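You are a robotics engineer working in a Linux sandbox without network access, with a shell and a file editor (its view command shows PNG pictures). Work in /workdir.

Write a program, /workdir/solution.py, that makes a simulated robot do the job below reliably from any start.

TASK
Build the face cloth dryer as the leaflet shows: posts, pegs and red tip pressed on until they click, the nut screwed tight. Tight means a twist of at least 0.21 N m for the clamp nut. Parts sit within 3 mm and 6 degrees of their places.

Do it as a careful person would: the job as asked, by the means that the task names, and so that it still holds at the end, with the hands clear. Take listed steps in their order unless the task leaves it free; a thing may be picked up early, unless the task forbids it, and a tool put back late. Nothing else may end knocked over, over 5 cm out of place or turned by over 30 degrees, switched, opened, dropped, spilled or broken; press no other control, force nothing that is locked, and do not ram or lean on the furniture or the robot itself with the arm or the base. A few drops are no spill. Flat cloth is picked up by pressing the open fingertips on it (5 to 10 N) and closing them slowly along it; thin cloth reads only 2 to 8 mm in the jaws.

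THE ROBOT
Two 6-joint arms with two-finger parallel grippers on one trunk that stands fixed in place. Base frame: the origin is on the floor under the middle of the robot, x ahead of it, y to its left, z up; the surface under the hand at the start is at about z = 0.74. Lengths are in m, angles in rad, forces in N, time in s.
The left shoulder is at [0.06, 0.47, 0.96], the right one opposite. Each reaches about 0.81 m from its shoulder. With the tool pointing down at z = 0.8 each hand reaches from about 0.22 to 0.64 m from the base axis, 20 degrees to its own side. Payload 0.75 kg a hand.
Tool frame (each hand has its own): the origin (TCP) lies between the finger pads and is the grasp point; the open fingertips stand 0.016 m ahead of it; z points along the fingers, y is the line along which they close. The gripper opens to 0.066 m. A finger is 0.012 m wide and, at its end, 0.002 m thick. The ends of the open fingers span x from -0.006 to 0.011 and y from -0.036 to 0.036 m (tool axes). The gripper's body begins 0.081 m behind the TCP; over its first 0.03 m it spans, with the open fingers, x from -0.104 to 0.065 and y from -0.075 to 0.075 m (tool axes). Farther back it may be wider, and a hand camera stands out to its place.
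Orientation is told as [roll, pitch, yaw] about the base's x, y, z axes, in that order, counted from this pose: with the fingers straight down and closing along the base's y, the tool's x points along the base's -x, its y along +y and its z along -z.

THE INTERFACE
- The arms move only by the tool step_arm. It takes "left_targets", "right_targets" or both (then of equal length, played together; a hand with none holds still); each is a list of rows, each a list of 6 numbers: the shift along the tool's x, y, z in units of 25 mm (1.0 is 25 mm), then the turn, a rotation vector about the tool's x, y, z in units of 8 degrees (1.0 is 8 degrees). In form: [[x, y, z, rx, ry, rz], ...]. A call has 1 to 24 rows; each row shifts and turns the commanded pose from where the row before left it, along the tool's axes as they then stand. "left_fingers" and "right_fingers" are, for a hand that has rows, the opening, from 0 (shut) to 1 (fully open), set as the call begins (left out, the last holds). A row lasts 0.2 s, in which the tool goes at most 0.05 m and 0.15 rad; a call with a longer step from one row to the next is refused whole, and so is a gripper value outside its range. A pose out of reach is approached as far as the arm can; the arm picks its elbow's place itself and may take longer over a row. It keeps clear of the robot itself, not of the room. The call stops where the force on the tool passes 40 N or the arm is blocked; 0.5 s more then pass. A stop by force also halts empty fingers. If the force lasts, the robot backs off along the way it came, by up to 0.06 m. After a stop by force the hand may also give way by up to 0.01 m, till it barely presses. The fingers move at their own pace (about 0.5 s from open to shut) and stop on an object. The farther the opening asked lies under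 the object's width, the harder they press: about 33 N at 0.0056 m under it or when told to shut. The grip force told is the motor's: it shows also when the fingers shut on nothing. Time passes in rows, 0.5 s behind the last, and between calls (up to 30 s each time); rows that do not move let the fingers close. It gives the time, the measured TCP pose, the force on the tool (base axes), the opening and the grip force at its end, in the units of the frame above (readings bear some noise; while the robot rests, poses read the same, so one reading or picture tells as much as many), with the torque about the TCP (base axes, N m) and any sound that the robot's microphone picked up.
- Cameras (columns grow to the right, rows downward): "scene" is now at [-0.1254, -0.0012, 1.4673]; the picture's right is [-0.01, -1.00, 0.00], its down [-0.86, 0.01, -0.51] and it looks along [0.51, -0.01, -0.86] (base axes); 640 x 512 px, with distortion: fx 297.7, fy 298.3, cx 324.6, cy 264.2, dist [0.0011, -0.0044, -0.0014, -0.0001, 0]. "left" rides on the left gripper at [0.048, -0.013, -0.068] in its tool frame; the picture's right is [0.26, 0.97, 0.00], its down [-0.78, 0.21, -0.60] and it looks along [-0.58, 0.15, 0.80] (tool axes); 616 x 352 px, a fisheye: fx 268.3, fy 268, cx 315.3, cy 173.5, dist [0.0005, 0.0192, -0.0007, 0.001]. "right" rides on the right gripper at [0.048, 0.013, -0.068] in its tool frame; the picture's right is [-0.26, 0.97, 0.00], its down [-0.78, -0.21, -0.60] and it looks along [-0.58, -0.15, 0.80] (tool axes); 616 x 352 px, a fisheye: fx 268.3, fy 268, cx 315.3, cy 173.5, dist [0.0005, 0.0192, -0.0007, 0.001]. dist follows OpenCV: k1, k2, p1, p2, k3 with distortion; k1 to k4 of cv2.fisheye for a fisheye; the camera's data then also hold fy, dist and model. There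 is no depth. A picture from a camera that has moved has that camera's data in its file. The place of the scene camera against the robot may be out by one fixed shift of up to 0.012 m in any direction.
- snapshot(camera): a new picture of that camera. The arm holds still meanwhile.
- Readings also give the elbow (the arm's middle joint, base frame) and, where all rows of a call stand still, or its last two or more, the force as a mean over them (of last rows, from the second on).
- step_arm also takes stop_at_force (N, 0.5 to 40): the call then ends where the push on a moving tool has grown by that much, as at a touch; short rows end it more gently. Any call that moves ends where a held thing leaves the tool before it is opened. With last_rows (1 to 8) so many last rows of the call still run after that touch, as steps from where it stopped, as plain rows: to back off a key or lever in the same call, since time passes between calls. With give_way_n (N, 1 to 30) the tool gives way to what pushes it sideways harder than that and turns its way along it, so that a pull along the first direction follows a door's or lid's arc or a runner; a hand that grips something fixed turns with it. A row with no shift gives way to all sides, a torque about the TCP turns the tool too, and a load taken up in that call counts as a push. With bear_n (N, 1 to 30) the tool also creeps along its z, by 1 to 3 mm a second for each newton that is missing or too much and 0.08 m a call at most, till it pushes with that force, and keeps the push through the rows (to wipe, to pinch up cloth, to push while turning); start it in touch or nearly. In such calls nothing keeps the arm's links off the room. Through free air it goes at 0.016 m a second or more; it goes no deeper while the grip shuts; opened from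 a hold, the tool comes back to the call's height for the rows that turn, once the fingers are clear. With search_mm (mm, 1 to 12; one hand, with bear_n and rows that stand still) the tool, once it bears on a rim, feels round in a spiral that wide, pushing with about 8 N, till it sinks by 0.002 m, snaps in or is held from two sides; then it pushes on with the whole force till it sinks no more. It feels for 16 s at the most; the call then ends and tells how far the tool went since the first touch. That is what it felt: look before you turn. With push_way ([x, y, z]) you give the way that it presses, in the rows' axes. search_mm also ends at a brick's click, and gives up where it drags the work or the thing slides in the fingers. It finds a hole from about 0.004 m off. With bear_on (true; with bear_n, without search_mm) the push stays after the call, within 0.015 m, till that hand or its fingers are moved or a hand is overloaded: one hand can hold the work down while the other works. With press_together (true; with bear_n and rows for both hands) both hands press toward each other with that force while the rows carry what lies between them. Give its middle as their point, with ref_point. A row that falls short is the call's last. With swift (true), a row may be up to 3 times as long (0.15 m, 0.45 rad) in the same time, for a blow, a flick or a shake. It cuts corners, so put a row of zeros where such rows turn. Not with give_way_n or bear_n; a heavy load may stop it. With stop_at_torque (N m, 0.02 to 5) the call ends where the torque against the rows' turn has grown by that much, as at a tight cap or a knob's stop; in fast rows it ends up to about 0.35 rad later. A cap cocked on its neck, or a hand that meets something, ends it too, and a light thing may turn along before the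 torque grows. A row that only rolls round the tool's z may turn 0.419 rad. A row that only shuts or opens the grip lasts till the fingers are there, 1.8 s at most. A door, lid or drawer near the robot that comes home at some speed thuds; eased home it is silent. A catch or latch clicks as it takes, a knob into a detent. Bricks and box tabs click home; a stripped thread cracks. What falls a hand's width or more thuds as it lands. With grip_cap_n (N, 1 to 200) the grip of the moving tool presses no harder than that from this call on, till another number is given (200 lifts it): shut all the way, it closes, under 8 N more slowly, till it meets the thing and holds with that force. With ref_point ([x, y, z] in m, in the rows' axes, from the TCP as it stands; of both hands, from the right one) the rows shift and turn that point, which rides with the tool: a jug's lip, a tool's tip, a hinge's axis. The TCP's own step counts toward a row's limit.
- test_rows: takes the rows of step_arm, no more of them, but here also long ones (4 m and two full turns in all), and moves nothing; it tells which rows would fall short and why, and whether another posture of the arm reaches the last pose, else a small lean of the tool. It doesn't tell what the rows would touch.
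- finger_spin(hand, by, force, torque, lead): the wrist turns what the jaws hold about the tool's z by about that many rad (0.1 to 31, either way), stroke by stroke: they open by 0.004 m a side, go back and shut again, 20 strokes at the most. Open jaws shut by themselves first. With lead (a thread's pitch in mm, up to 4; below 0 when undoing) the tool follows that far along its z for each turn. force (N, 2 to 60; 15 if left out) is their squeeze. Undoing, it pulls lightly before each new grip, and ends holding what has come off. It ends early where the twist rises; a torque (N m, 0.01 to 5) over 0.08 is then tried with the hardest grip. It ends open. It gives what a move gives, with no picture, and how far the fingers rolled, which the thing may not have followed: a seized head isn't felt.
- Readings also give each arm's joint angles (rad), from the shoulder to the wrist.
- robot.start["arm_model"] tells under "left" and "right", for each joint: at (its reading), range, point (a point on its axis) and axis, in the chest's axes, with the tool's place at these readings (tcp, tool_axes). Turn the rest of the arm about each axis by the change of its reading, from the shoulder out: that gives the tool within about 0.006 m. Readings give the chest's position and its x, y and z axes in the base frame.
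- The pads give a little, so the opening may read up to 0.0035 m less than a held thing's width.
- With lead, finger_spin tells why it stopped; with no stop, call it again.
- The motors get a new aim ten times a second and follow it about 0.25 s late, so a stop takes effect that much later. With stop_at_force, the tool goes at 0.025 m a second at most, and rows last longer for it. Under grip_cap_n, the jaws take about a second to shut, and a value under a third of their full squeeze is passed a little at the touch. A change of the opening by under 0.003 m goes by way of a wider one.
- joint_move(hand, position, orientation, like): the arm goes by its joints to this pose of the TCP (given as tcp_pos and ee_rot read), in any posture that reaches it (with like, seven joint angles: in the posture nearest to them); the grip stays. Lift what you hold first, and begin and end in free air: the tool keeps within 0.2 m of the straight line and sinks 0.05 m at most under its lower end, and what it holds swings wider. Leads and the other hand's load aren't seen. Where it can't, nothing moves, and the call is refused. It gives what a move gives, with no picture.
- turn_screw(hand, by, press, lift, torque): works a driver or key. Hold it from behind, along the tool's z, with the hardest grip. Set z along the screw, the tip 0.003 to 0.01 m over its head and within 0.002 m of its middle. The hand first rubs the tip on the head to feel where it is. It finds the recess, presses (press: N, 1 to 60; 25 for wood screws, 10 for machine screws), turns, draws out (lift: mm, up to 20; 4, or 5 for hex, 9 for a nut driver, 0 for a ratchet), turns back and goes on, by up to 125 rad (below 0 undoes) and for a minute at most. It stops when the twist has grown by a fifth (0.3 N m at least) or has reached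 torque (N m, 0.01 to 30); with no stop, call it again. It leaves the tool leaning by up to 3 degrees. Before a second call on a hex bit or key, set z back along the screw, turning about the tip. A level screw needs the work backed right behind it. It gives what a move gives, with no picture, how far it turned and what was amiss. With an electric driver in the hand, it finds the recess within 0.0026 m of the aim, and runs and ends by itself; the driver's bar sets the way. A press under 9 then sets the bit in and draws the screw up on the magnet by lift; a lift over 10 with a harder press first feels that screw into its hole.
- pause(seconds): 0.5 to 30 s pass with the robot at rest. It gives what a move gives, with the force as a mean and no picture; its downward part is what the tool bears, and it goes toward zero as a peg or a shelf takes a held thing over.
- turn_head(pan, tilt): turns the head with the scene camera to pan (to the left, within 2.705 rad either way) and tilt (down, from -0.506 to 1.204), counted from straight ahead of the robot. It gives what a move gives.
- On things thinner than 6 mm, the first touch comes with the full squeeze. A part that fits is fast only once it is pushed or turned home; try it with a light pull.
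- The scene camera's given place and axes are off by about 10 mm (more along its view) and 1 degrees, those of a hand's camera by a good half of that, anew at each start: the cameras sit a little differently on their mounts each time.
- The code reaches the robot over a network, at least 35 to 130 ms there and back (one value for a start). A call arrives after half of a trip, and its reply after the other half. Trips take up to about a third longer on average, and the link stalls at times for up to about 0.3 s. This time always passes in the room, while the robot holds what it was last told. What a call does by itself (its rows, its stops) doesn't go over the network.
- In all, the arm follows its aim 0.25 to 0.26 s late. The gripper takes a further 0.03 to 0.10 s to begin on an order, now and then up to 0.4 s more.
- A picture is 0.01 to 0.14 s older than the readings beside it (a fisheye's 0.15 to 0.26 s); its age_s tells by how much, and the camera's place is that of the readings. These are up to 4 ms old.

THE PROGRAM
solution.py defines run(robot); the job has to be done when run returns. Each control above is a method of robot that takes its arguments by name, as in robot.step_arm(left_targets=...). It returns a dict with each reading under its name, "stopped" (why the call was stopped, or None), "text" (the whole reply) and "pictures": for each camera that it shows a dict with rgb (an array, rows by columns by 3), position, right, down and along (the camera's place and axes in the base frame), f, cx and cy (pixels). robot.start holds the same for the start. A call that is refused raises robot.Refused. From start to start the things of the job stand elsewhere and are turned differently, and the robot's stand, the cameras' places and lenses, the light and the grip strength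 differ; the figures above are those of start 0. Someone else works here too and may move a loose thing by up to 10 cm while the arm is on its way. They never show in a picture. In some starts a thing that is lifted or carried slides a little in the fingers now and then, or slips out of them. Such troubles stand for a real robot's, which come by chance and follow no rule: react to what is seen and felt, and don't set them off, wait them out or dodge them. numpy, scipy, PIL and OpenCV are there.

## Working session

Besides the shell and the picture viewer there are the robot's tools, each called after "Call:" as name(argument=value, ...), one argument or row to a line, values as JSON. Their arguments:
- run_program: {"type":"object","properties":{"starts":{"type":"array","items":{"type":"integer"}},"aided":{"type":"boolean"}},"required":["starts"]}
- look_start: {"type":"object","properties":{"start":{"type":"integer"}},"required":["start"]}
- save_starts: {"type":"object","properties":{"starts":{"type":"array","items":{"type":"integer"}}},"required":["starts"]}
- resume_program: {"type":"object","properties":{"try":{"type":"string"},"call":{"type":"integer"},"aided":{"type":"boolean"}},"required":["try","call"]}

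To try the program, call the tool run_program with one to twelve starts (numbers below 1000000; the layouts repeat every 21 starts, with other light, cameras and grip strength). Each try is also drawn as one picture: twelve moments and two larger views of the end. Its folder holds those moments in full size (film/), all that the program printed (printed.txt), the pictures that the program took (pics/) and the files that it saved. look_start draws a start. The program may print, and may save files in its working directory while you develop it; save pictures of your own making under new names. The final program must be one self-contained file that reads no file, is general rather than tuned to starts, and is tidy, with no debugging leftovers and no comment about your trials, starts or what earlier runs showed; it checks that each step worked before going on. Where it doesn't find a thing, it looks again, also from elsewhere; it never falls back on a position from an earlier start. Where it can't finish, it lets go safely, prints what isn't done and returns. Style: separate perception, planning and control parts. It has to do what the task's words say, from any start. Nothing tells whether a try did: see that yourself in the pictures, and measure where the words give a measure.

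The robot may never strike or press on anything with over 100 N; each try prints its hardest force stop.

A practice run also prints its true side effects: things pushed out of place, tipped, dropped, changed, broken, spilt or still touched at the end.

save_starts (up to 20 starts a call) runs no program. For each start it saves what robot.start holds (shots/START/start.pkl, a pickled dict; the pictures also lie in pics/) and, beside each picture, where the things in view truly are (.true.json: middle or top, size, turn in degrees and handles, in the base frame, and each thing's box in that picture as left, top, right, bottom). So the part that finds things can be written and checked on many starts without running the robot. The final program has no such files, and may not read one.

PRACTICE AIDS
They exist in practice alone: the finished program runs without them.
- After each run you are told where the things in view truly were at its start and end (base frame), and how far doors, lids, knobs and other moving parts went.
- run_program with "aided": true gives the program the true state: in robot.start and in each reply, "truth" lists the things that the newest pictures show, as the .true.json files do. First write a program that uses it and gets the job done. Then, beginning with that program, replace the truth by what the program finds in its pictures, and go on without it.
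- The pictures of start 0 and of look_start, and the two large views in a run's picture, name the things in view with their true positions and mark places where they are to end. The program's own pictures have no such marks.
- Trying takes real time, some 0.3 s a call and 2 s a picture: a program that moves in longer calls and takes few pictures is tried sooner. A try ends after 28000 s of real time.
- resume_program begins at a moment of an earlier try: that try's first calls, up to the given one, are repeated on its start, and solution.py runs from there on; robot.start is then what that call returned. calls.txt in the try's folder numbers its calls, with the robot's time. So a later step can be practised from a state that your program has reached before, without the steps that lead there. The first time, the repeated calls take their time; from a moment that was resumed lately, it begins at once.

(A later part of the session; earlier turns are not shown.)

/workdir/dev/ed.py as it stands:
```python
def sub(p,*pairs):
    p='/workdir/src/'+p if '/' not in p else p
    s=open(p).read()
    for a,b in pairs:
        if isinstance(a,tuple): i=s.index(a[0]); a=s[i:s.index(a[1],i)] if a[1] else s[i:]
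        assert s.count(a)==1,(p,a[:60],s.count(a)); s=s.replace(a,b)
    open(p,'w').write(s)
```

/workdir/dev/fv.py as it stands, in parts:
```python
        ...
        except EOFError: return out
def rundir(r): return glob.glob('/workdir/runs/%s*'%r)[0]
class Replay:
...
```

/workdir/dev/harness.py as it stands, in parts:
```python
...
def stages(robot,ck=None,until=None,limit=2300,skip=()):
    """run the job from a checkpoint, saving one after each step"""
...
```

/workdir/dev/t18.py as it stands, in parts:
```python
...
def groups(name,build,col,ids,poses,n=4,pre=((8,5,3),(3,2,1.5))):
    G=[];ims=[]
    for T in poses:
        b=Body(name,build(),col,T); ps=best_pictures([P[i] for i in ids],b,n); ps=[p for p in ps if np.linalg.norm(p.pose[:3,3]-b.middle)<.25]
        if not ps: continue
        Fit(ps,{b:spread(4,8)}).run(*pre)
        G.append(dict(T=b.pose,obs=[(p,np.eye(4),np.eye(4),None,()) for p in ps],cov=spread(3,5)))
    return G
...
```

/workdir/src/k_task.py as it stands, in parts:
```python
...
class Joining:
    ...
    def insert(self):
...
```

```bash
cd /workdir/src; cat k_task.py
```

```text
# ======================================================================
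# The job
# ======================================================================

def note(*words):
    print(*words)


def in_lane(part, lane):
    return part.kind.cloud.room(part.pose[None], lane, 9 * MM)[0] < 8 * MM


class Builder:
    PATIENCE = 12

    def __init__(self, robot):
        self.rng = np.random.default_rng(0)
        self.world = World(make_hands(robot.start))
        self.link = Link(robot, self.world.hands)
        self.planner = Planner(self.world, self.rng)
        self.mover = Mover(self.link, self.world, self.rng)
        self.scout = Scout(self.link, self.world, self.planner, self.mover, self.rng)
        self.servos = self.mover.servos

    # ---- taking, handing over and putting down

    def close_on(self, hand, part, approach, span, gap, index):
        """Bring the open fingers from where they hover to straddle a span of the part, and shut them in the grip of this index."""
        grip, width = part.kind.grips[index], part.kind.widths[index]
        servo, goal = self.servos[hand], part.pose @ approach
        try:
            for back, step, tolerance in ((12, 12, [1.2, 1.2, 3]), (0, 5, [1.8, 1.8, 1.3])):
                if servo.line(goal @ shift(z=-back * MM), step * MM, span + 2 * gap if back else None):
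                    raise Trouble(f"the fingers are blocked on their way to the {part.name}")
                servo.settle(goal @ shift(z=-back * MM), np.array(tolerance) * MM, 2)
            x, y, z = (inv(goal) @ hand.tool)[:3, 3]
            servo.fingers(0)
            note("  grip", part.name, hand.name, "miss", np.round([x / MM, y / MM, z / MM], 1), "width %.1f/%.1f" % (hand.opening / MM, width / MM))
            if not width - 5 * MM < hand.opening < span + 3.5 * MM:
                raise Trouble(f"the fingers missed the {part.name}")
        except Trouble:
            part.failures += 1
            servo.fingers(max(span, hand.opening) + 2 * gap)
            servo.line(hand.tool @ shift(z=-self.planner.HOVER))
            raise
        hand.load, hand.grip, hand.width = part, grip @ shift(x, 0, z), width

    def let_go(self, hand, gap=Kind.GAP):
        servo, hand.load = self.servos[hand], None
        servo.fingers(hand.width + 2 * gap)
        servo.line(hand.tool @ shift(z=-self.planner.BACK - 5 * MM))

    def take(self, part, choices, i):
        """Close on a part that lies on the table; False if it was not where it had been seen."""
        hand = choices.hand
        approach, span, _, index = (column[i] for column in part.kind.approaches)
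        part.pose = expected = choices.poses[i]
        hover = expected @ approach @ shift(z=-self.planner.HOVER)
        q, narrow = hand.nearest(hover, choices.postures[i]), span + 2 * choices.gaps[i]
        roomy = gripper_room(hover[None], WIDE_OPEN, self.world.obstacles())[0] > 7 * MM
        self.mover.make_room(hand, [q, choices.postures[i]])
        self.mover.travel(hand, q, WIDE_OPEN if roomy else narrow)
        share, = self.scout.measure([self.link.picture(hand)], {part: spread([3, 3, 1], [3, 3, 4])})
        note("  look", part.name, "%.2f" % share, np.round(offset(part.pose, expected) / ([MM] * 3 + [DEG] * 3), 1))
        if share < self.scout.PLAIN - 0.08 * part.doubts and part.colour:
            part.pose, part.doubts = expected, part.doubts + 1
            part.lose()
            raise Trouble(f"the {part.name} is not where it was seen")
        if part.shape.differs(part.pose, expected):
            return False
        self.close_on(hand, part, approach, span, choices.gaps[i], index)
        return True

    def pick(self, part, choices, i):
        if not self.take(part, choices, i):
            return None
        hand = choices.hand
        self.servos[hand].line(raised(hand.tool, self.planner.LIFT + 3 * MM))
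        return hand

    def put_down(self, hand, poses):
        """Put the held part down in one of these poses or, failing that, on the nearest free place."""
        part, servo = hand.load, self.servos[hand]
        near = islice(self.planner.spots(part, lambda places: 3 * np.linalg.norm(places - part.middle, axis=1)), 25)
        while True:
            choice = self.planner.placings(hand, part, poses, joining=False, held=True) if len(poses) else None
            if choice and np.isfinite(choice.costs[0]):
                break
            poses = next(near, None)
            if poses is None:
                raise Trouble(f"there is no place for the {part.name}")
        q = hand.nearest(raised(choice.poses[0], self.planner.LIFT) @ hand.grip, choice.postures[0])
        self.mover.make_room(hand, [q, choice.postures[0]])
        self.mover.travel(hand, q)
        servo.line(raised(choice.poses[0], 7 * MM) @ hand.grip)
        servo.line(raised(choice.poses[0], -2 * MM) @ hand.grip, step=3 * MM)
        rested = shift(*(part.middle - apply(choice.poses[0], part.shape.middle)) * [1, 1, 0]) @ choice.poses[0]
        self.let_go(hand, choice.gaps[0])
        part.pose = rested
        if self.scout.measure([self.link.picture(hand)], {part: spread([4, 4, 1], [3, 3, 6])})[0] < self.scout.SURE:
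            part.pose = rested

    def hand_over(self, giver, costs, copies):
        """Pass the held part to the other hand, in the cheapest of its grips that both arms can meet for."""
        part, taker = giver.load, giver.other
        kind = part.kind
        for i in varied(kind.grips, costs, 8):
            grip = kind.shape.copies[copies[i]] @ kind.grips[i]
            meeting = self.planner.meeting(giver, grip)
            if meeting:
                break
        else:
            raise Trouble(f"the hands cannot meet to pass the {part.name}")
        self.mover.make_room(giver, [meeting[0]])
        self.mover.travel(giver, meeting[0])
        hover = taker.nearest(part.pose @ grip @ shift(z=-self.planner.HOVER), meeting[1])
        self.mover.travel(taker, hover, 50 * MM, may_send_away=False)
        pictures = [self.link.picture(giver), self.link.picture(taker)]
        before = part.pose
        share, = self.scout.measure(pictures, {part: held_doubt(giver) + spread(2.5, 0.5)}, anchor=1)
        note("  meet", part.name, "%.2f" % share, np.round(offset(part.pose, before) / ([MM] * 3 + [DEG] * 3), 1))
        giver.grip = inv(part.pose) @ giver.tool
        if part.shape.differs(part.pose, before) and np.linalg.norm(offset(part.pose, before)[3:]) > 0.4:
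            return giver
        part.pose = part.pose @ kind.shape.copies[copies[i]]
        giver.grip = inv(part.pose) @ giver.tool
        self.close_on(taker, part, kind.grips[i], kind.widths[i], kind.GAP, i)
        self.let_go(giver)
        return taker

    def fetch(self, parts, places):
        """Get one of these like parts into a hand, in a grip that is fit for joining it at one of the places."""
        planner, kind = self.planner, parts[0].kind
        goals = [parent.pose @ seat for parent, seat in places]
        levels = planner.prospects(parts[0], goals)
        hand, handovers = next((hand for hand in self.world.hands if hand.load), None), 0
        for _ in range(10):
            if not hand:
                known = [part for part in parts if part.pose is not None and not part.parent]
                if not known:
                    raise Trouble(f"no {parts[0].name} is to be found")
                cost, part, choices, i = planner.best_pick(known, levels[-1])
                note(" pick", parts[0].name, "%.2f" % cost, choices and choices.hand.name,
                     [[round(float(level[h].min()), 2) for h in self.world.hands] for level in levels])
                if kind.stands and cost > planner.REGRASP + 0.5:
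                    if self.ferry(known[0], levels[0], cost):
                        continue
                if not np.isfinite(cost):
                    raise Trouble(f"there is no way to take the {parts[0].name}")
                hand, handovers = self.pick(part, choices, i), 0
                continue
            direct = planner.placings(hand, hand.load, goals, joining=True, held=True).costs[0]
            if kind.stands:
                return hand
            costs, copies = planner.partners(kind, hand.grip, hand.width)
            costs = costs + planner.HANDOVER + kind.weakness + levels[1 if handovers % 3 == 0 else 0][hand.other]
            note("  direct %.2f handover %.2f" % (direct, costs.min()))
            if np.isfinite(direct) and direct <= costs.min() + 0.2:
                return hand
            hand, handovers = self.hand_over(hand, costs, copies), handovers + 1
        raise Trouble(f"the {parts[0].name} could not be brought into a good grip")

    def move(self, part, poses, choices, i):
        hand = self.pick(part, choices, i)
        if hand:
            self.put_down(hand, poses)

    def ferry(self, part, onward, direct_cost=np.inf):
        """Move a part to where it is easier to take, if that is worth it."""
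        for cost, poses in self.planner.ferry_spots(part, onward):
            first, choices, i = self.planner.best_move(part, poses)
            note("  ferry %.2f + %.2f" % (first, cost))
            if 0.5 * first + self.planner.REGRASP + cost < direct_cost:
                self.move(part, poses, choices, i)
                return True
        return False

    # ---- making room for the dryer

    def tidy(self, part, dryer, lane):
        """Move a part if it lies in the foot's lane or if the dryer would be in the way of taking it."""
        world, planner, kind = self.world, self.planner, part.kind
        anyhow = onward = {hand: np.zeros(len(kind.grips)) for hand in world.hands}
        with world.imagining(dryer, part.name):
            if kind.stands:
                onward = planner.prospects(part, [dryer[part.name][0].pose])[0]
        for _ in range(4):
            if part.pose is None:
                return
            with world.imagining(dryer, part.name):
                later = planner.best_pick([part], onward)[0] - min(costs.min() for costs in onward.values())
            if not in_lane(part, lane) and (later < 1 or later < planner.best_pick([part], anyhow)[0] + 0.7):
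                return
            note(" tidy", part.name, part.middle, "lane" if in_lane(part, lane) else "later %.1f" % later)
            receiver = min(world.hands, key=lambda hand: onward[hand].min() + 10 * np.linalg.norm(part.middle - hand.shoulder))

            def rate(places):
                reach = np.linalg.norm((places - receiver.shoulder)[:, :2], axis=1)
                from_site = np.linalg.norm(places - dryer["foot"][0].middle, axis=1)
                return 8 * np.abs(reach - 0.42) + 2 * ramp(from_site, 0.3, 0.1) + np.linalg.norm(places - part.middle, axis=1)

            best = (np.inf,)
            for poses in islice(planner.spots(part, rate, lane), 8):
                with world.imagining(dryer, part.name):
                    if not kind.stands or planner.best_pick([part], onward, poses)[0] < 2:
                        best = min(best, (*planner.best_move(part, poses), poses), key=lambda option: option[0])
                if best[0] < 1:
                    break
            if np.isfinite(best[0]):
                hand = self.pick(part, *best[1:3])
                if hand:
                    with world.imagining(dryer, part.name):
                        choice = planner.placings(hand, part, best[3], joining=False, held=True)
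                    self.put_down(hand, choice.poses[:1] if np.isfinite(choice.costs[0]) else best[3])
            elif not self.ferry(part, {receiver: anyhow[receiver], receiver.other: anyhow[receiver] + np.inf}):
                return

    def place_foot(self):
        """Slide the foot to where both hands can work on it, once the way is clear."""
        world, foot = self.world, self.world.foot
        site = self.planner.foot_site()
        note("site", site, "from", foot.pose[:3, 3], [round(float(np.linalg.norm((site - h.shoulder)[:2])), 3) for h in world.hands])
        tidied = False
        for _ in range(8):
            way = (site - foot.pose[:3, 3]) * [1, 1, 0]
            lane = [foot.moved(shift(*way * share) @ foot.pose) for share in np.linspace(0.1, 1, 10)]
            there = np.linalg.norm(way) < 5 * MM
            if there or not tidied or any(in_lane(part, lane) for part in world.loose()):
                for part in world.loose():
                    self.tidy(part, world.finished(site), lane)
                tidied = True
            if there:
                return
            if not any(in_lane(part, lane) for part in world.loose()):
                self.slide_foot(way)
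        raise Trouble("the foot could not be brought to its place")

    def slide_foot(self, way):
        foot, best = self.world.foot, (np.inf,)
        for hand in self.world.hands:
            choices = self.planner.pickings(hand, foot)
            ends = shift(*way) @ choices.poses @ foot.kind.grips
            costs = choices.costs + hand.strain(hand.nearest(ends, choices.postures)) + foot.kind.flaws
            costs += np.where(gripper_room(ends, WIDE_OPEN, self.world.obstacles(foot)) > 5 * MM, 0, np.inf)
            best = min(best, (costs.min(), choices, costs.argmin()), key=lambda option: option[0])
        if not np.isfinite(best[0]):
            raise Trouble("no hand can slide the foot")
        if not self.take(foot, *best[1:]):
            return
        hand = best[1].hand
        servo, goal, level = self.servos[hand], shift(*way) @ hand.tool, foot.pose
        try:
            servo.line(goal)
            servo.settle(goal, np.array([4, 4, 20]) * MM, 6)
            servo.relax()
        finally:
            self.let_go(hand, 8 * MM)
            foot.pose = shift(*(foot.pose[:2, 3] - level[:2, 3])) @ level
        share, = self.scout.measure([self.link.picture(hand)], {foot: spread([5, 5, 0.5], [0.2, 0.2, 12])})
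        note("  foot %.2f" % share, foot.pose[:3, 3])

    # ---- joining

    def add(self, name, places):
        """Join one more part of this name at one of the places."""
        hand = self.fetch(self.world.parts[name], places)
        (Screwing if name == "nut" else Joining)(self, hand, places).run()

    # ---- the whole job

    def next_step(self):
        """Do the next thing that the leaflet asks for; False if there is none."""
        world = self.world
        if not world.surveyed:
            self.scout.survey()
            world.surveyed = True
        elif not world.foot_placed:
            self.place_foot()
            world.foot_placed = True
        elif world.open_steps():
            self.add(*world.open_steps()[0])
        else:
            return False
        return True

    def build(self):
        troubles = 0
        while troubles < self.PATIENCE:
            try:
                if troubles:
                    self.scout.search_missing()
                if not self.next_step():
                    break
                troubles = 0
            except Trouble as trouble:
                print("trying again:", trouble)
                troubles += 1
        for hand in self.world.hands:
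            self.mover.rest(hand)


def fmt(twist):
    return np.round(twist / ([MM] * 3 + [DEG] * 3), 1)


class Joining:
    """Puts the part that a hand holds on its seat, while the other hand watches."""

    def __init__(self, builder, hand, places):
        self.builder, self.hand, self.part, self.servo = builder, hand, hand.load, builder.servos[hand]
        self.kind, self.world, self.link = self.part.kind, builder.world, builder.link
        self.choice = builder.planner.placings(hand, self.part, [parent.pose @ seat for parent, seat in places], joining=True, held=True)
        if not np.isfinite(self.choice.costs[0]):
            raise Trouble(f"the {self.part.name} cannot be joined in this grip")
        self.place = places[self.choice.which[0]]
        self.parent = self.place[0]
        self.seat = inv(self.parent.pose) @ self.choice.poses[0]
        self.watched, self.clicks = False, self.link.clicks

    @property
    def home(self):
        return self.parent.pose @ self.seat

    def tool_at(self, height):
        return self.home @ shift(z=height) @ self.hand.grip

    def astray(self):
        """The twist from the seat to the part, in the seat's axes."""
        return offset(inv(self.home) @ self.part.pose, np.eye(4))

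    def look(self, doubt=None):
        """Measure the part and its counterpart against each other; tell whether both are confirmed."""
        hand, part, parent = self.hand, self.part, self.parent
        pictures = [self.link.picture(eye) for eye in (hand, hand.other)[:1 + self.watched]]
        before = part.pose, parent.pose
        shares = self.builder.scout.measure(pictures, {part: held_doubt(hand) if doubt is None else doubt,
                                                       parent: spread([2.5, 2.5, 2], [0.8, 0.8, 3])})
        for body in self.world.built():
            if body not in (part, parent):
                body.pose = shift(*(parent.pose - before[1])[:3, 3]) @ body.pose
        if hand.load:
            hand.grip = inv(part.pose) @ hand.tool
        note("  joint", np.round(shares, 2), fmt(offset(part.pose, before[0])), fmt(offset(parent.pose, before[1])), "astray", fmt(self.astray()))
        return min(shares) > Scout.SURE

    def confirm(self):
        """Look, and once more with wider doubts if that does not do."""
        before = self.part.pose, self.parent.pose
        if not self.look():
            self.part.pose, self.parent.pose = before
            if not self.look(9 * held_doubt(self.hand)):
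                self.parent.pose = before[1]
                raise Trouble(f"the {self.part.name} and the {self.parent.name} are not seen as expected")
        if np.linalg.norm(self.astray()[3:]) > 25 * DEG:
            raise Trouble(f"the {self.part.name} has turned in the fingers")

    def sweep(self):
        """The postures that the arm takes at work, with the first at the joint's mouth and the last well over it."""
        return [self.hand.nearest(T, self.choice.postures[0]) for T in
                (self.tool_at(self.kind.entry), self.tool_at(0), self.tool_at(0) @ shift(z=-Planner.BACK),
                 self.tool_at(self.kind.lift))]

    def approach(self):
        hand, mover, postures = self.hand, self.builder.mover, self.sweep()
        mover.make_room(hand, postures)
        mover.travel(hand, postures[-1])
        points = apply(self.home, grid([-0.006, -0.006, 0.004], [0.006, 0.006, self.kind.entry + 0.016], 0.012).reshape(-1, 3))
        self.watched = self.builder.scout.watch(hand.other, points, hand, postures)
        self.confirm()

    def hover(self, height, tolerance):
        """Come down to a height over the seat, centred to within the tolerance."""
        point = apply(inv(self.hand.grip), np.zeros(3))
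        self.servo.line(self.tool_at(height + 2 * MM))
        self.servo.settle(self.tool_at(height), np.array([tolerance, tolerance, 2 * MM]), 5, point)

    def stir(self, height, force, radius, turns=2):
        """Bear towards a height over the seat while the push leans round in circles."""
        angles = np.arange(turns * 8) * np.pi / 4
        swell = radius * np.minimum(1, np.arange(1, len(angles) + 1) / 6)[:, None]
        forces = np.vstack([np.c_[swell * np.c_[np.cos(angles), np.sin(angles)], np.full(len(angles), -force)], [[0, 0, -force]] * 2])
        return self.servo.press(self.part.pose[:3, 3], forces @ self.home[:3, :3].T, [self.tool_at(height)] * len(forces))

    def enter(self):
        """Lower the part past the mouth of the joint; tell whether it went in."""
        entry = self.kind.entry
        self.hover(entry + 3 * MM, 0.7 * MM)
        note("  before", fmt(self.astray()))
        self.servo.line(self.tool_at(entry - 6 * MM), step=2 * MM, learn=False)
        note("  lower ", fmt(self.astray()))
        for radius in (2, 3.5):
            if self.astray()[2] > entry - 3.5 * MM:
                self.stir(entry - 5 * MM, 2, radius)
                note("  stir  ", fmt(self.astray()))
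        return self.astray()[2] < entry - 3.5 * MM

    def drive(self):
        """Push the part down to its seat, and on till it clicks if it is one that does."""
        down = -self.home[:3, 2]
        self.servo.line(self.tool_at(0), step=4 * MM, learn=False)
        note("  drive ", fmt(self.astray()))
        for force in (5, 9, 13, 18, 24) if self.kind.clicks else (4, 8):
            self.servo.press(self.part.pose[:3, 3], [down * force] * 3, [self.tool_at(0)] * 3)
            note("  press ", force, fmt(self.astray()))
            if self.astray()[2] < 2 * MM and (self.link.clicks > self.clicks or not self.kind.clicks):
                break
        self.servo.relax()

    def insert(self):
        kind = self.kind
        try:
            if kind.clear > kind.entry:
                self.servo.line(self.tool_at(kind.clear + 8 * MM))
                self.confirm()
                self.hover(kind.clear + 3 * MM, 1 * MM)
            for _ in range(4):
                self.servo.line(self.tool_at(kind.entry + 8 * MM))
                self.confirm()
                if self.enter():
                    return
            raise Trouble(f"the {self.part.name} does not go in")
        except Trouble:
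            if self.hand.load:
                self.servo.line(raised(self.hand.tool, kind.lift - self.astray()[2]))
            raise

    def run(self):
        part = self.part
        self.approach()
        self.insert()
        self.drive()
        self.builder.let_go(self.hand, self.choice.gaps[0])
        part.parent, part.seat = self.parent, self.seat
        seen = self.look(spread([2, 2, 4], [2, 2, 4]))
        note("  RESULT", part.name, seen, "clicks", self.link.clicks - self.clicks, fmt(self.astray()))
        if not seen:
            part.lose()
            raise Trouble(f"the {part.name} is not on its seat")
        if self.astray()[2] > 4 * MM:
            part.parent = None
            raise Trouble(f"the {part.name} is not down on its seat")


class Screwing(Joining):
    """Sets the nut on its thread and turns it tight."""

    PITCH, TORQUE = 1.25, 0.3

    def sweep(self):
        postures = super().sweep()
        return postures[:1] + [q + [0, 0, 0, 0, 0, roll] for q in postures[:2] for roll in np.arange(1, 8) * np.pi / 4] + postures[1:]

    def enter(self):
        super().enter()
        self.look()
        return np.linalg.norm(self.astray()[:2]) < 1.3 * MM and self.astray()[2] < self.kind.entry + 1 * MM

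    def drive(self):
        hand, part, servo = self.hand, self.part, self.servo
        for _ in range(6):
            height = self.astray()[2]
            servo.press(part.pose[:3, 3], [-4 * self.home[:3, 2]] * 3, [self.tool_at(height)] * 3)
            note("  press ", fmt(self.astray()))
            if self.astray()[2] > height - 1.5 * MM:
                break
        servo.relax()
        hand.load = None
        for by in (6.3, 12.6, 25, 25, 25, 25, 25, 25):
            height = self.astray()[2]
            report = servo.spin(by=by, lead=self.PITCH, torque=self.TORQUE)
            note("  SPIN", by, report[report.index("head pan"):].split("\n", 1)[1:], report.split("\n")[0])
            part.pose = self.home @ shift(z=max(0, height - by / 6.28 * self.PITCH * MM))
            self.look(spread([1, 1, 5], [1.5, 1.5, 1]))
            if self.astray()[2] > height - 0.5 * MM and height < 3 * MM:
                break
            upright = turn_onto(hand.tool[:3, 2], -self.home[:3, 2]) @ hand.tool[:3, :3]
            goal = frame(upright, apply(self.home, EZ * (self.astray()[2] + 21 * MM)))
            note("  recentre", fmt(offset(goal, hand.tool)))
            servo.settle(goal, np.array([1, 1, 1.5]) * MM, 4, EZ * FINGERTIP[2])
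```

```bash
cd /workdir/dev; cat core.py harness.py go.sh mock.py pk.py ed.py
```

```text
"""dev: executes the src modules in one namespace"""
import glob,sys,os,pickle,time
sys.path.insert(0,'/workdir/dev')
from view import shots,mosaic,crop
from lib0 import load,Log,extra
for _f in sorted(glob.glob('/workdir/src/[a-z]_*.py')): exec(compile(open(_f).read(),_f,'exec'))
np.set_printoptions(precision=3,suppress=True,linewidth=200)
def tcp_of(r,h):
    a=r[h+'_ee_rot']; return frame(rz(a[2])@ry(a[1])@rx(a[0])@np.diag([-1.,1,-1]),r[h+'_tcp_pos'])
def q_of(r,h,ch):
    s=-1 if h=='left' else 1
    return ch.nearest(tcp_of(r,h),np.array(r[h+'_joint angles'])[[0,1,3,4,5,6]]*[s,1,1,s,1,s])
def rigs_of(start):
    R={h:Rig(inv(tcp_of(start,h))@camera_frame(start['pictures'][h]),Chain((.06,y,.96))) for h,y in (('left',.47),('right',-.47))}
    R['scene']=Rig(camera_frame(start['pictures']['scene'])); return R
def pic_of(s,R):
    h=s['cam']
    return Picture(s['pic'],R[h]) if h=='scene' else Picture(s['pic'],R[h],q_of(s['r'],h,R[h].chain),s['r'][h+'_opening'])
def draw(pic,bodies,z=1,box=None,gamma=.8,fingers=False,others=()):
    a=[Edges(pic,b.shape,b.pose,in_the_way(pic,b,list(bodies)+list(others))).pixels for b in bodies if b.pose is not None]
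    if fingers: a+=[Edges(pic,FINGER,pic.tool@f,known=pic.in_lens).pixels for f in finger_frames(pic.opening)]
    a=np.vstack(a+[np.zeros((0,2))])
    if box=='auto' and len(a): box=(*np.maximum(a.min(0).astype(int)-10,0),*(a.max(0).astype(int)+11))
    if box is None or box=='auto': box=(0,0,*pic.size)
    x0,y0,x1,y1=box; im=(255*(pic.rgb[y0:y1,x0:x1]/255.)**gamma).astype(np.uint8)
    if z>20: z=z/max(im.shape)
    im=cv2.resize(im,None,fx=z,fy=z,interpolation=cv2.INTER_CUBIC)
    for u in a: cv2.circle(im,tuple((((u-[x0,y0]+.5)*z-.5)*16).astype(int).tolist()),8 if z<1.6 else 14,(255,0,255),-1,cv2.LINE_AA,4)
    return im
def darkmask(P):
    m=np.mean([cv2.morphologyEx((cv2.blur(p.rgb.max(2),(3,3))<0.42*np.percentile(p.rgb.max(2),75)).astype(np.uint8),cv2.MORPH_OPEN,np.ones((11,11),np.uint8)) for p in P],0)>.6
    m=cv2.dilate(m.astype(np.uint8),np.ones((9,9),np.uint8))==0
    for p in P: p.clear=p.in_lens&m
def table_white(P):
    f=np.vstack([cv2.blur(p.rgb,(3,3))[p.clear][::5] for p in P]).astype(float)+4; c=np.log(f[:,[0,2]]/f[:,1:2])
    k=(np.abs(c-[-.05,-.12])<[.3,.2]).all(1)&(f[:,1]>70); return np.median(f[k],0)
def defaults(f):
    import inspect; return {k:float(v.default) for k,v in inspect.signature(f).parameters.items()}
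def dims(build,par,groups,free=None,iters=(3,2,1.5,1.2,1.2),psig=2.):
    """groups: list of dict(T=pose, obs=[(pic, A, B)], cov); the shape's pose in a picture is A@T@B"""
    par=dict(par); free=free or list(par); p0=dict(par); nf=len(free)
    for g in groups: g.setdefault('T0',g['T'])
    for rng in iters:
        sh=build(**par); alt=[]
        for k in free:
            for e in (0.02,-0.02,0.005,-0.005):
                s2=build(**{**par,k:par[k]+e})
                if len(s2.centre)==len(sh.centre): break
            alt.append((s2,e))
        Js=[];offs=[];ws=[]; N=nf+6*len(groups)
        for v,g in enumerate(groups):
            for pic,A,B,known,bl in g['obs']:
                T=A@g['T']@B; E=Edges(pic,sh,T,bl,known=known)
                if len(E)<5: continue
                off,w=pic.find_edges(E.pixels,E.normals,rng); J=np.zeros((len(E),N))
                J[:,nf+6*v:nf+6*v+6]=E.response((A@g['T'])[:3,3])@np.kron(np.eye(2),A[:3,:3]); eye=apply(inv(T),pic.pose[:3,3])
                for j,(s2,e) in enumerate(alt):
                    c=((apply(T,s2.edges_from(eye)[0][E.index])-E.points)*E.gradient).sum(1)/e; J[:,j]=np.where(np.abs(c)>30,0,c)
                Js.append(J);offs.append(off);ws.append(w)
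        J=np.vstack(Js);off=np.concatenate(offs);w=np.concatenate(ws); x=np.zeros(N)
        P=block_diag(np.eye(nf)/psig**2,*[np.linalg.inv(g['cov']) for g in groups]); d=np.r_[[par[k]-p0[k] for k in free],np.concatenate([offset(g['T'],g['T0']) for g in groups])]
        for it in range(6):
            r=off-J@x; ww=w/(1+(r/(rng*.35))**2); H=J.T@(J*ww[:,None])+P; x=np.linalg.solve(H,J.T@(ww*off)-P@d)
        for j,k in enumerate(free): par[k]+=x[j]
        for v,g in enumerate(groups): g['T']=nudge(g['T'],x[nf+6*v:nf+6*v+6])
    sd=np.sqrt(np.diag(np.linalg.inv(H)))*0.4
    print(build.__name__,', '.join('%s=%.2f'%(k,par[k])+('(%.1f)'%sd[j] if sd[j]>.15 else '') for j,k in enumerate(free)),'| mad %.2f'%np.median(np.abs(r[w>.5])))
    return par
def rigs0(start):
    R=rigs_of(start)
    for h,(e,w) in pickle.load(open('/workdir/dev/rig0.pkl','rb')).items(): R[h].errors=e; R[h].white=w
    return R
"""dev: runs the Builder with logging, checkpoints and resume"""
import sys; sys.path.insert(0,'/workdir/dev')
import os; os.environ['OPENBLAS_NUM_THREADS']='1'
import core, traceback
from core import *
cv2.setNumThreads(1)
class Counter(Log):
    n=0; B=None
    def __getattr__(s,name):
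        f=Log.__getattr__(s,name)
        def g(**k):
            s.n+=1; r=f(**k)
            if s.B: pickle.dump((s.n,[(v.aim,v.aim_known) for v in s.B.servos.values()]),s._a); s._a.flush()
            return r
        return g
def state(B):
    W=B.world; parts=[p for ps in W.parts.values() for p in ps]
    return dict(parts=[(p.name,p.pose,parts.index(p.parent) if p.parent else None,p.seat,p.failures) for p in parts],flags=(W.surveyed,W.foot_placed),bias=[list(B.link.biases[h]) for h in W.hands],
        fix=[b.pose for b in (W.table,W.board,W.rack,W.leaflet)],edge=W.front_edge,
        hands=[(h.rig.nominal_mount,h.rig.chain.shoulder,h.rig.errors,h.rig.white,parts.index(h.load) if h.load else None,h.grip,h.width,B.servos[h].aim,B.servos[h].aim_known,h.joints,h.opening) for h in W.hands])
def restore(B,S):
    W=B.world; parts=[p for ps in W.parts.values() for p in ps]
    for p,(n,T,par,seat,f) in zip(parts,S['parts']): p.pose,p.parent,p.seat,p.failures=T,None if par is None else parts[par],seat,f
    for b,T in zip((W.table,W.board,W.rack,W.leaflet),S['fix']): b.pose=T
    W.set_table(W.table.pose); W.surveyed,W.foot_placed=S.get('flags',(True,True))
    for h,b in zip(W.hands,S.get('bias',[])): B.link.biases[h]=list(b)
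    for h,x in zip(W.hands,S['hands']):
        h.rig.nominal_mount,h.rig.chain.shoulder,h.rig.errors,h.rig.white,l,h.grip,h.width,B.servos[h].aim,B.servos[h].aim_known,h.joints,h.opening=x; h.load=None if l is None else parts[l]
        B.scout.lenses[h].refresh()
class Fake:
    Refused=Exception
    def __init__(s,start): s.start=start
def offline(d,tag):
    S=pickle.load(open(f'{d}/ck_{tag}.pkl','rb')); B=Builder(Fake(S['start'])); restore(B,S); return B
def begin(robot,ck=None):
    robot=Counter(robot); out=open('notes.txt','w',buffering=1)
    core.note=lambda *w:print('[%d %.0fs %.0fc]'%(robot.n,robot.last['time'],time.process_time()),*w,file=out)
    core.print=lambda *w,**k:core.note('!!',*w)
    S=ck and pickle.load(open(ck,'rb'))
    if S: robot.start=S['start']; robot.n=S['n']
    open('n0','w').write(str(robot.n)); B=Builder(robot)
    if S: restore(B,S)
    robot.B=B; robot._a=open('aims.pkl','wb')
    def save(tag): pickle.dump(dict(state(B),start=robot.start,n=robot.n),open(f'ck_{tag}.pkl','wb')); core.note('CHECK',tag)
    B.save=save; fits=open('fits.pkl','wb'); m=B.scout.measure
    def measure(pictures,doubts,**k):
        before=state(B); r=m(pictures,doubts,**k); parts=[p for ps in B.world.parts.values() for p in ps]
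        pickle.dump(dict(n=robot.n,before=before,after=state(B),doubts={parts.index(b):c for b,c in doubts.items()},k=k,pics=[([h.rig for h in B.world.hands].index(p.rig),p.joints_read,p.opening,p.jitter) for p in pictures],r=r),fits); fits.flush(); return r
    B.scout.measure=measure
    return B
class Halt(Exception): pass
def stages(robot,ck=None,until=None,limit=2300,skip=()):
    """run the job from a checkpoint, saving one after each step"""
    B=begin(robot,ck); W=B.world; step=B.next_step; core.STEPS[:]=[s for s in STEPS if s[0] not in skip]
    def next_step():
        if B.link.reading['time']>limit: raise Halt('time')
        name='survey' if not W.surveyed else 'foot' if not W.foot_placed else W.open_steps()[0][0] if W.open_steps() else None
        try: r=step()
        except Trouble: B.save('trouble%d'%B.link.robot.n); raise
        if name:
            tag=name.replace(' ','')+(str(sum(p.parent is not None for p in W.parts[name])) if name not in ('survey','foot') else ''); B.save(tag)
            if tag==until: raise Halt('until')
        return r
    B.next_step=next_step
    try: B.build()
    except Halt as e: core.note('HALT',e)
    except Exception: core.note(traceback.format_exc()); print(traceback.format_exc()[-200:])
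    print('open:',[(n,len(p)) for n,p in W.open_steps()][:2])
    return B
#!/bin/bash
# go.sh RUN TAG UNTIL : dev solution that resumes from a checkpoint; prints the call number
if [ "$1" = "-" ]; then ck=None; else d=$(ls -d /workdir/runs/$1* | head -1); ck="'$d/ck_$2.pkl'"; echo $(basename $d) $(grep "CHECK $2\$" $d/notes.txt | cut -d' ' -f1); fi
u=None; [ -n "$3" ] && u="'$3'"
cat > /workdir/solution.py <<F
import sys; sys.path.insert(0,'/workdir/dev')
from harness import *
def run(robot):
    stages(robot,$ck,$u)
F
"""kinematic mock: mock.py START... ; log in /workdir/v/mock_N.txt"""
from harness import *
def mocked(s,tag='w',d='/workdir/v'):
    B=offline(d,'%s%s'%(tag,s)); W=B.world; T=[0]; B.T=T; B.worst=[]
    B.width=0
    def put(sv,q):
        h=sv.hand; h.joints=q
        if h.load: h.load.pose=h.tool@inv(h.grip)
    for sv in B.servos.values():
        sv.usual_trail=lambda q:np.zeros((2,6)); sv.forget_aim()
        def play(aims,opening=None,sv=sv,**k):
            h=sv.hand; way=np.vstack([np.linspace(a,b,int(np.abs(b-a)@h.SWEEP/.006)+2) for a,b in zip([sv.aim]+list(aims),aims)])
            if opening is not None: h.opening=opening
            ob=[b for b in W.obstacles(h.load,h.other.load,B.target)+h.other.bodies()]
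            tools=h.tools(way); r=h.link_room(way,ob,gripper_room(tools,h.opening,ob))
            if r.min()<-.5*MM:
                i=r.argmin(); who=[b.name for b in ob if h.link_room(way[i:i+1],[b],gripper_room(tools[i:i+1],h.opening,[b]))[0]<-.5*MM]; core.note('## HIT',h.name,who,'%.1f'%(r.min()/MM)); B.worst.append(who[0])
            if not np.isfinite(h.strain(way)).all(): core.note('## STRAIN',h.name,way[~np.isfinite(h.strain(way))][0])
            T[0]+=.6+.2*sum(max(1,np.abs(b-a).max()/.135) for a,b in zip([sv.aim]+list(aims),aims)); sv.aim=aims[-1]; put(sv,aims[-1])
        def jump(aim,sv=sv): play([aim],sv=sv); sv.aim_known=True; return True
        def fingers(o,sv=sv): sv.hand.opening=o or B.width; T[0]+=1.2
        def press(point,forces,tools=None,sv=sv):
            T[0]+=.6+.2*len(forces)
            if tools: sv._postures(tools); B.link.clicks+=1
        def spin(**k): T[0]+=20; return 'head pan\n'
        sv._play,sv._jump,sv.fingers,sv.press,sv.spin=play,jump,fingers,press,spin
    B.target=None; c=B.close_on
    def close_on(hand,part,a,span,gap,i): B.width,B.target=part.kind.widths[i],part; return c(hand,part,a,span,gap,i)
    B.close_on=close_on
    def picture(h): T[0]+=.3
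    B.link.picture=picture; B.scout.measure=lambda p,d,**k:[.9]*len(d); B.scout.search_missing=lambda *a:None
    return B
if __name__=='__main__':
  for s in sys.argv[1:]:
    out=open('/workdir/v/mock_%s.txt'%s,'w',buffering=1); B=mocked(s); W=B.world; t0=time.process_time(); tr=[]; B.PATIENCE=3
    core.note=lambda *w:print('[%.0fs %.0fc]'%(B.T[0],time.process_time()-t0),*w,file=out)
    def pr(*w): core.note('!!',*w); tr.append(str(w[-1])); pickle.dump(dict(state(B),start=B.link.robot.start,n=0),open('/workdir/v/ck_t%s.pkl'%s,'wb'))
    core.print=pr
    try: B.build()
    except Exception: core.note(traceback.format_exc()); tr.append(traceback.format_exc()[-200:])
    txt=open('/workdir/v/mock_%s.txt'%s).read()
    print(s,'%.0fs %.0fc'%(B.T[0],time.process_time()-t0),'open',[(n,len(p)) for n,p in W.open_steps()][:1],'meets',txt.count('meet '),'looks',txt.count('look '),'hits',B.worst,sorted(set(tr)),flush=True)
"""which parts can be picked, with the finished dryer in place? pk.py start..."""
from top import *
def phantom(W,site,upto):
    parts=make_parts(); parts['foot'][0].pose=frame(W.foot.pose[:3,:3],site); out=[]
    for n,u,seats in STEPS:
        if n==upto and n not in('arm','peg'): break
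        for p,(par,s) in zip(parts[n],[(a,s) for a in parts[u] for s in seats]): p.pose=par.pose@s; p.parent=par; out.append(p)
        if n==upto: break
    return parts['foot']+out
ims=[]
for s in sys.argv[1:]:
    B=offline('/workdir/v','w'+s); W=B.world; P=B.planner; site=P.foot_site(); im=top(B); foot=W.foot.pose; bad=[]
    allp=[p for p in W.loose()]; poses={p:p.pose for p in allp}; ob=W.obstacles
    for p in allp:
        for q in allp: q.pose=poses[q] if q is p or 'post' in q.name and p.name=='dish' else None
        W.foot.pose=foot; W.obstacles=ob; c0=min(P.pickings(h,p).costs.min() for h in W.hands)
        ph=phantom(W,site,p.name); W.obstacles=lambda *w:ob(W.foot,*w)+ph
        c1=min(P.pickings(h,p).costs.min() for h in W.hands); inlane=np.linalg.norm((p.middle-site)[:2])<.1
        if c1>1.5 and not (inlane and c0<1.5):
            bad.append((p.name,p.middle[:2].round(2).tolist(),round(float(c0),1),round(float(c1),1)))
            cv2.circle(im,(int((.68-p.middle[1])*620),int((.88-p.middle[0])*620)),35,(255,0,0) if c0>9 else (255,0,255) if c1>9 else (0,200,0),2)
    print(s,bad); ims.append(im[:,150:])
mosaic([cv2.resize(i,None,fx=.8,fy=.8,interpolation=cv2.INTER_AREA) for i in ims],3,'/workdir/v/a.png',sys.argv[1:])
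def sub(p,*pairs):
    p='/workdir/src/'+p if '/' not in p else p
    s=open(p).read()
    for a,b in pairs:
        if isinstance(a,tuple): i=s.index(a[0]); a=s[i:s.index(a[1],i)] if a[1] else s[i:]
        assert s.count(a)==1,(p,a[:60],s.count(a)); s=s.replace(a,b)
    open(p,'w').write(s)
```

```bash
cd /workdir/dev; python - <<'E'
from ed import sub
sub('/workdir/dev/harness.py',
("limit=2300,skip=()):","limit=2600,skip=(),few=False):"),
("    def next_step():\n","""    if few:
        core.STEPS[5]=('arm','hub',STEPS[5][2][::3]); o=W.open_steps
        W.open_steps=lambda:[(n,q) for n,p in o() for q in [[x for x in p if n!='peg' or x[0].parent]] if q]
    def next_step():
"""))
E
cat > /workdir/solution.py <<F
import sys; sys.path.insert(0,'/workdir/dev')
from harness import *
def run(robot):
    stages(robot,few=True,limit=1500)
F
cat > sum.py <<'E'
"""sum.py RUN... : compact summary of notes"""
import sys,glob,re
for a in sys.argv[1:]:
  for d in sorted(glob.glob('/workdir/runs/%s*'%a)):
    L=open(d+'/notes.txt').read().split('\n'); out=[]; last=None
    for l in L:
        m=re.match(r'\[(\d+) (\d+)s (\d+)c\] +(.*)',l)
        if not m: continue
        n,t,c,w=m.groups()
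        if w.startswith('CHECK') and 'trouble' not in w: out.append(w[6:]+'@'+t)
        elif w.startswith('!!'): x='{%s:%s}'%(n,w[3:].replace('trying again: ','').replace('the ','')); out.append(x)
        elif 'thud' in w or 'crack' in w: out.append('{%s:%s}'%(n,'thud' if 'thud' in w else 'CRACK'))
        elif w.startswith('Traceback'): out.append('TRACEBACK '+[x for x in L if 'Error' in x][-1])
        elif w.startswith('HALT'): out.append(w)
    print(d.split('/')[-1],'cpu',c,'calls',n,':',' '.join(out),'\n')
E
```

```text
(no output)
```

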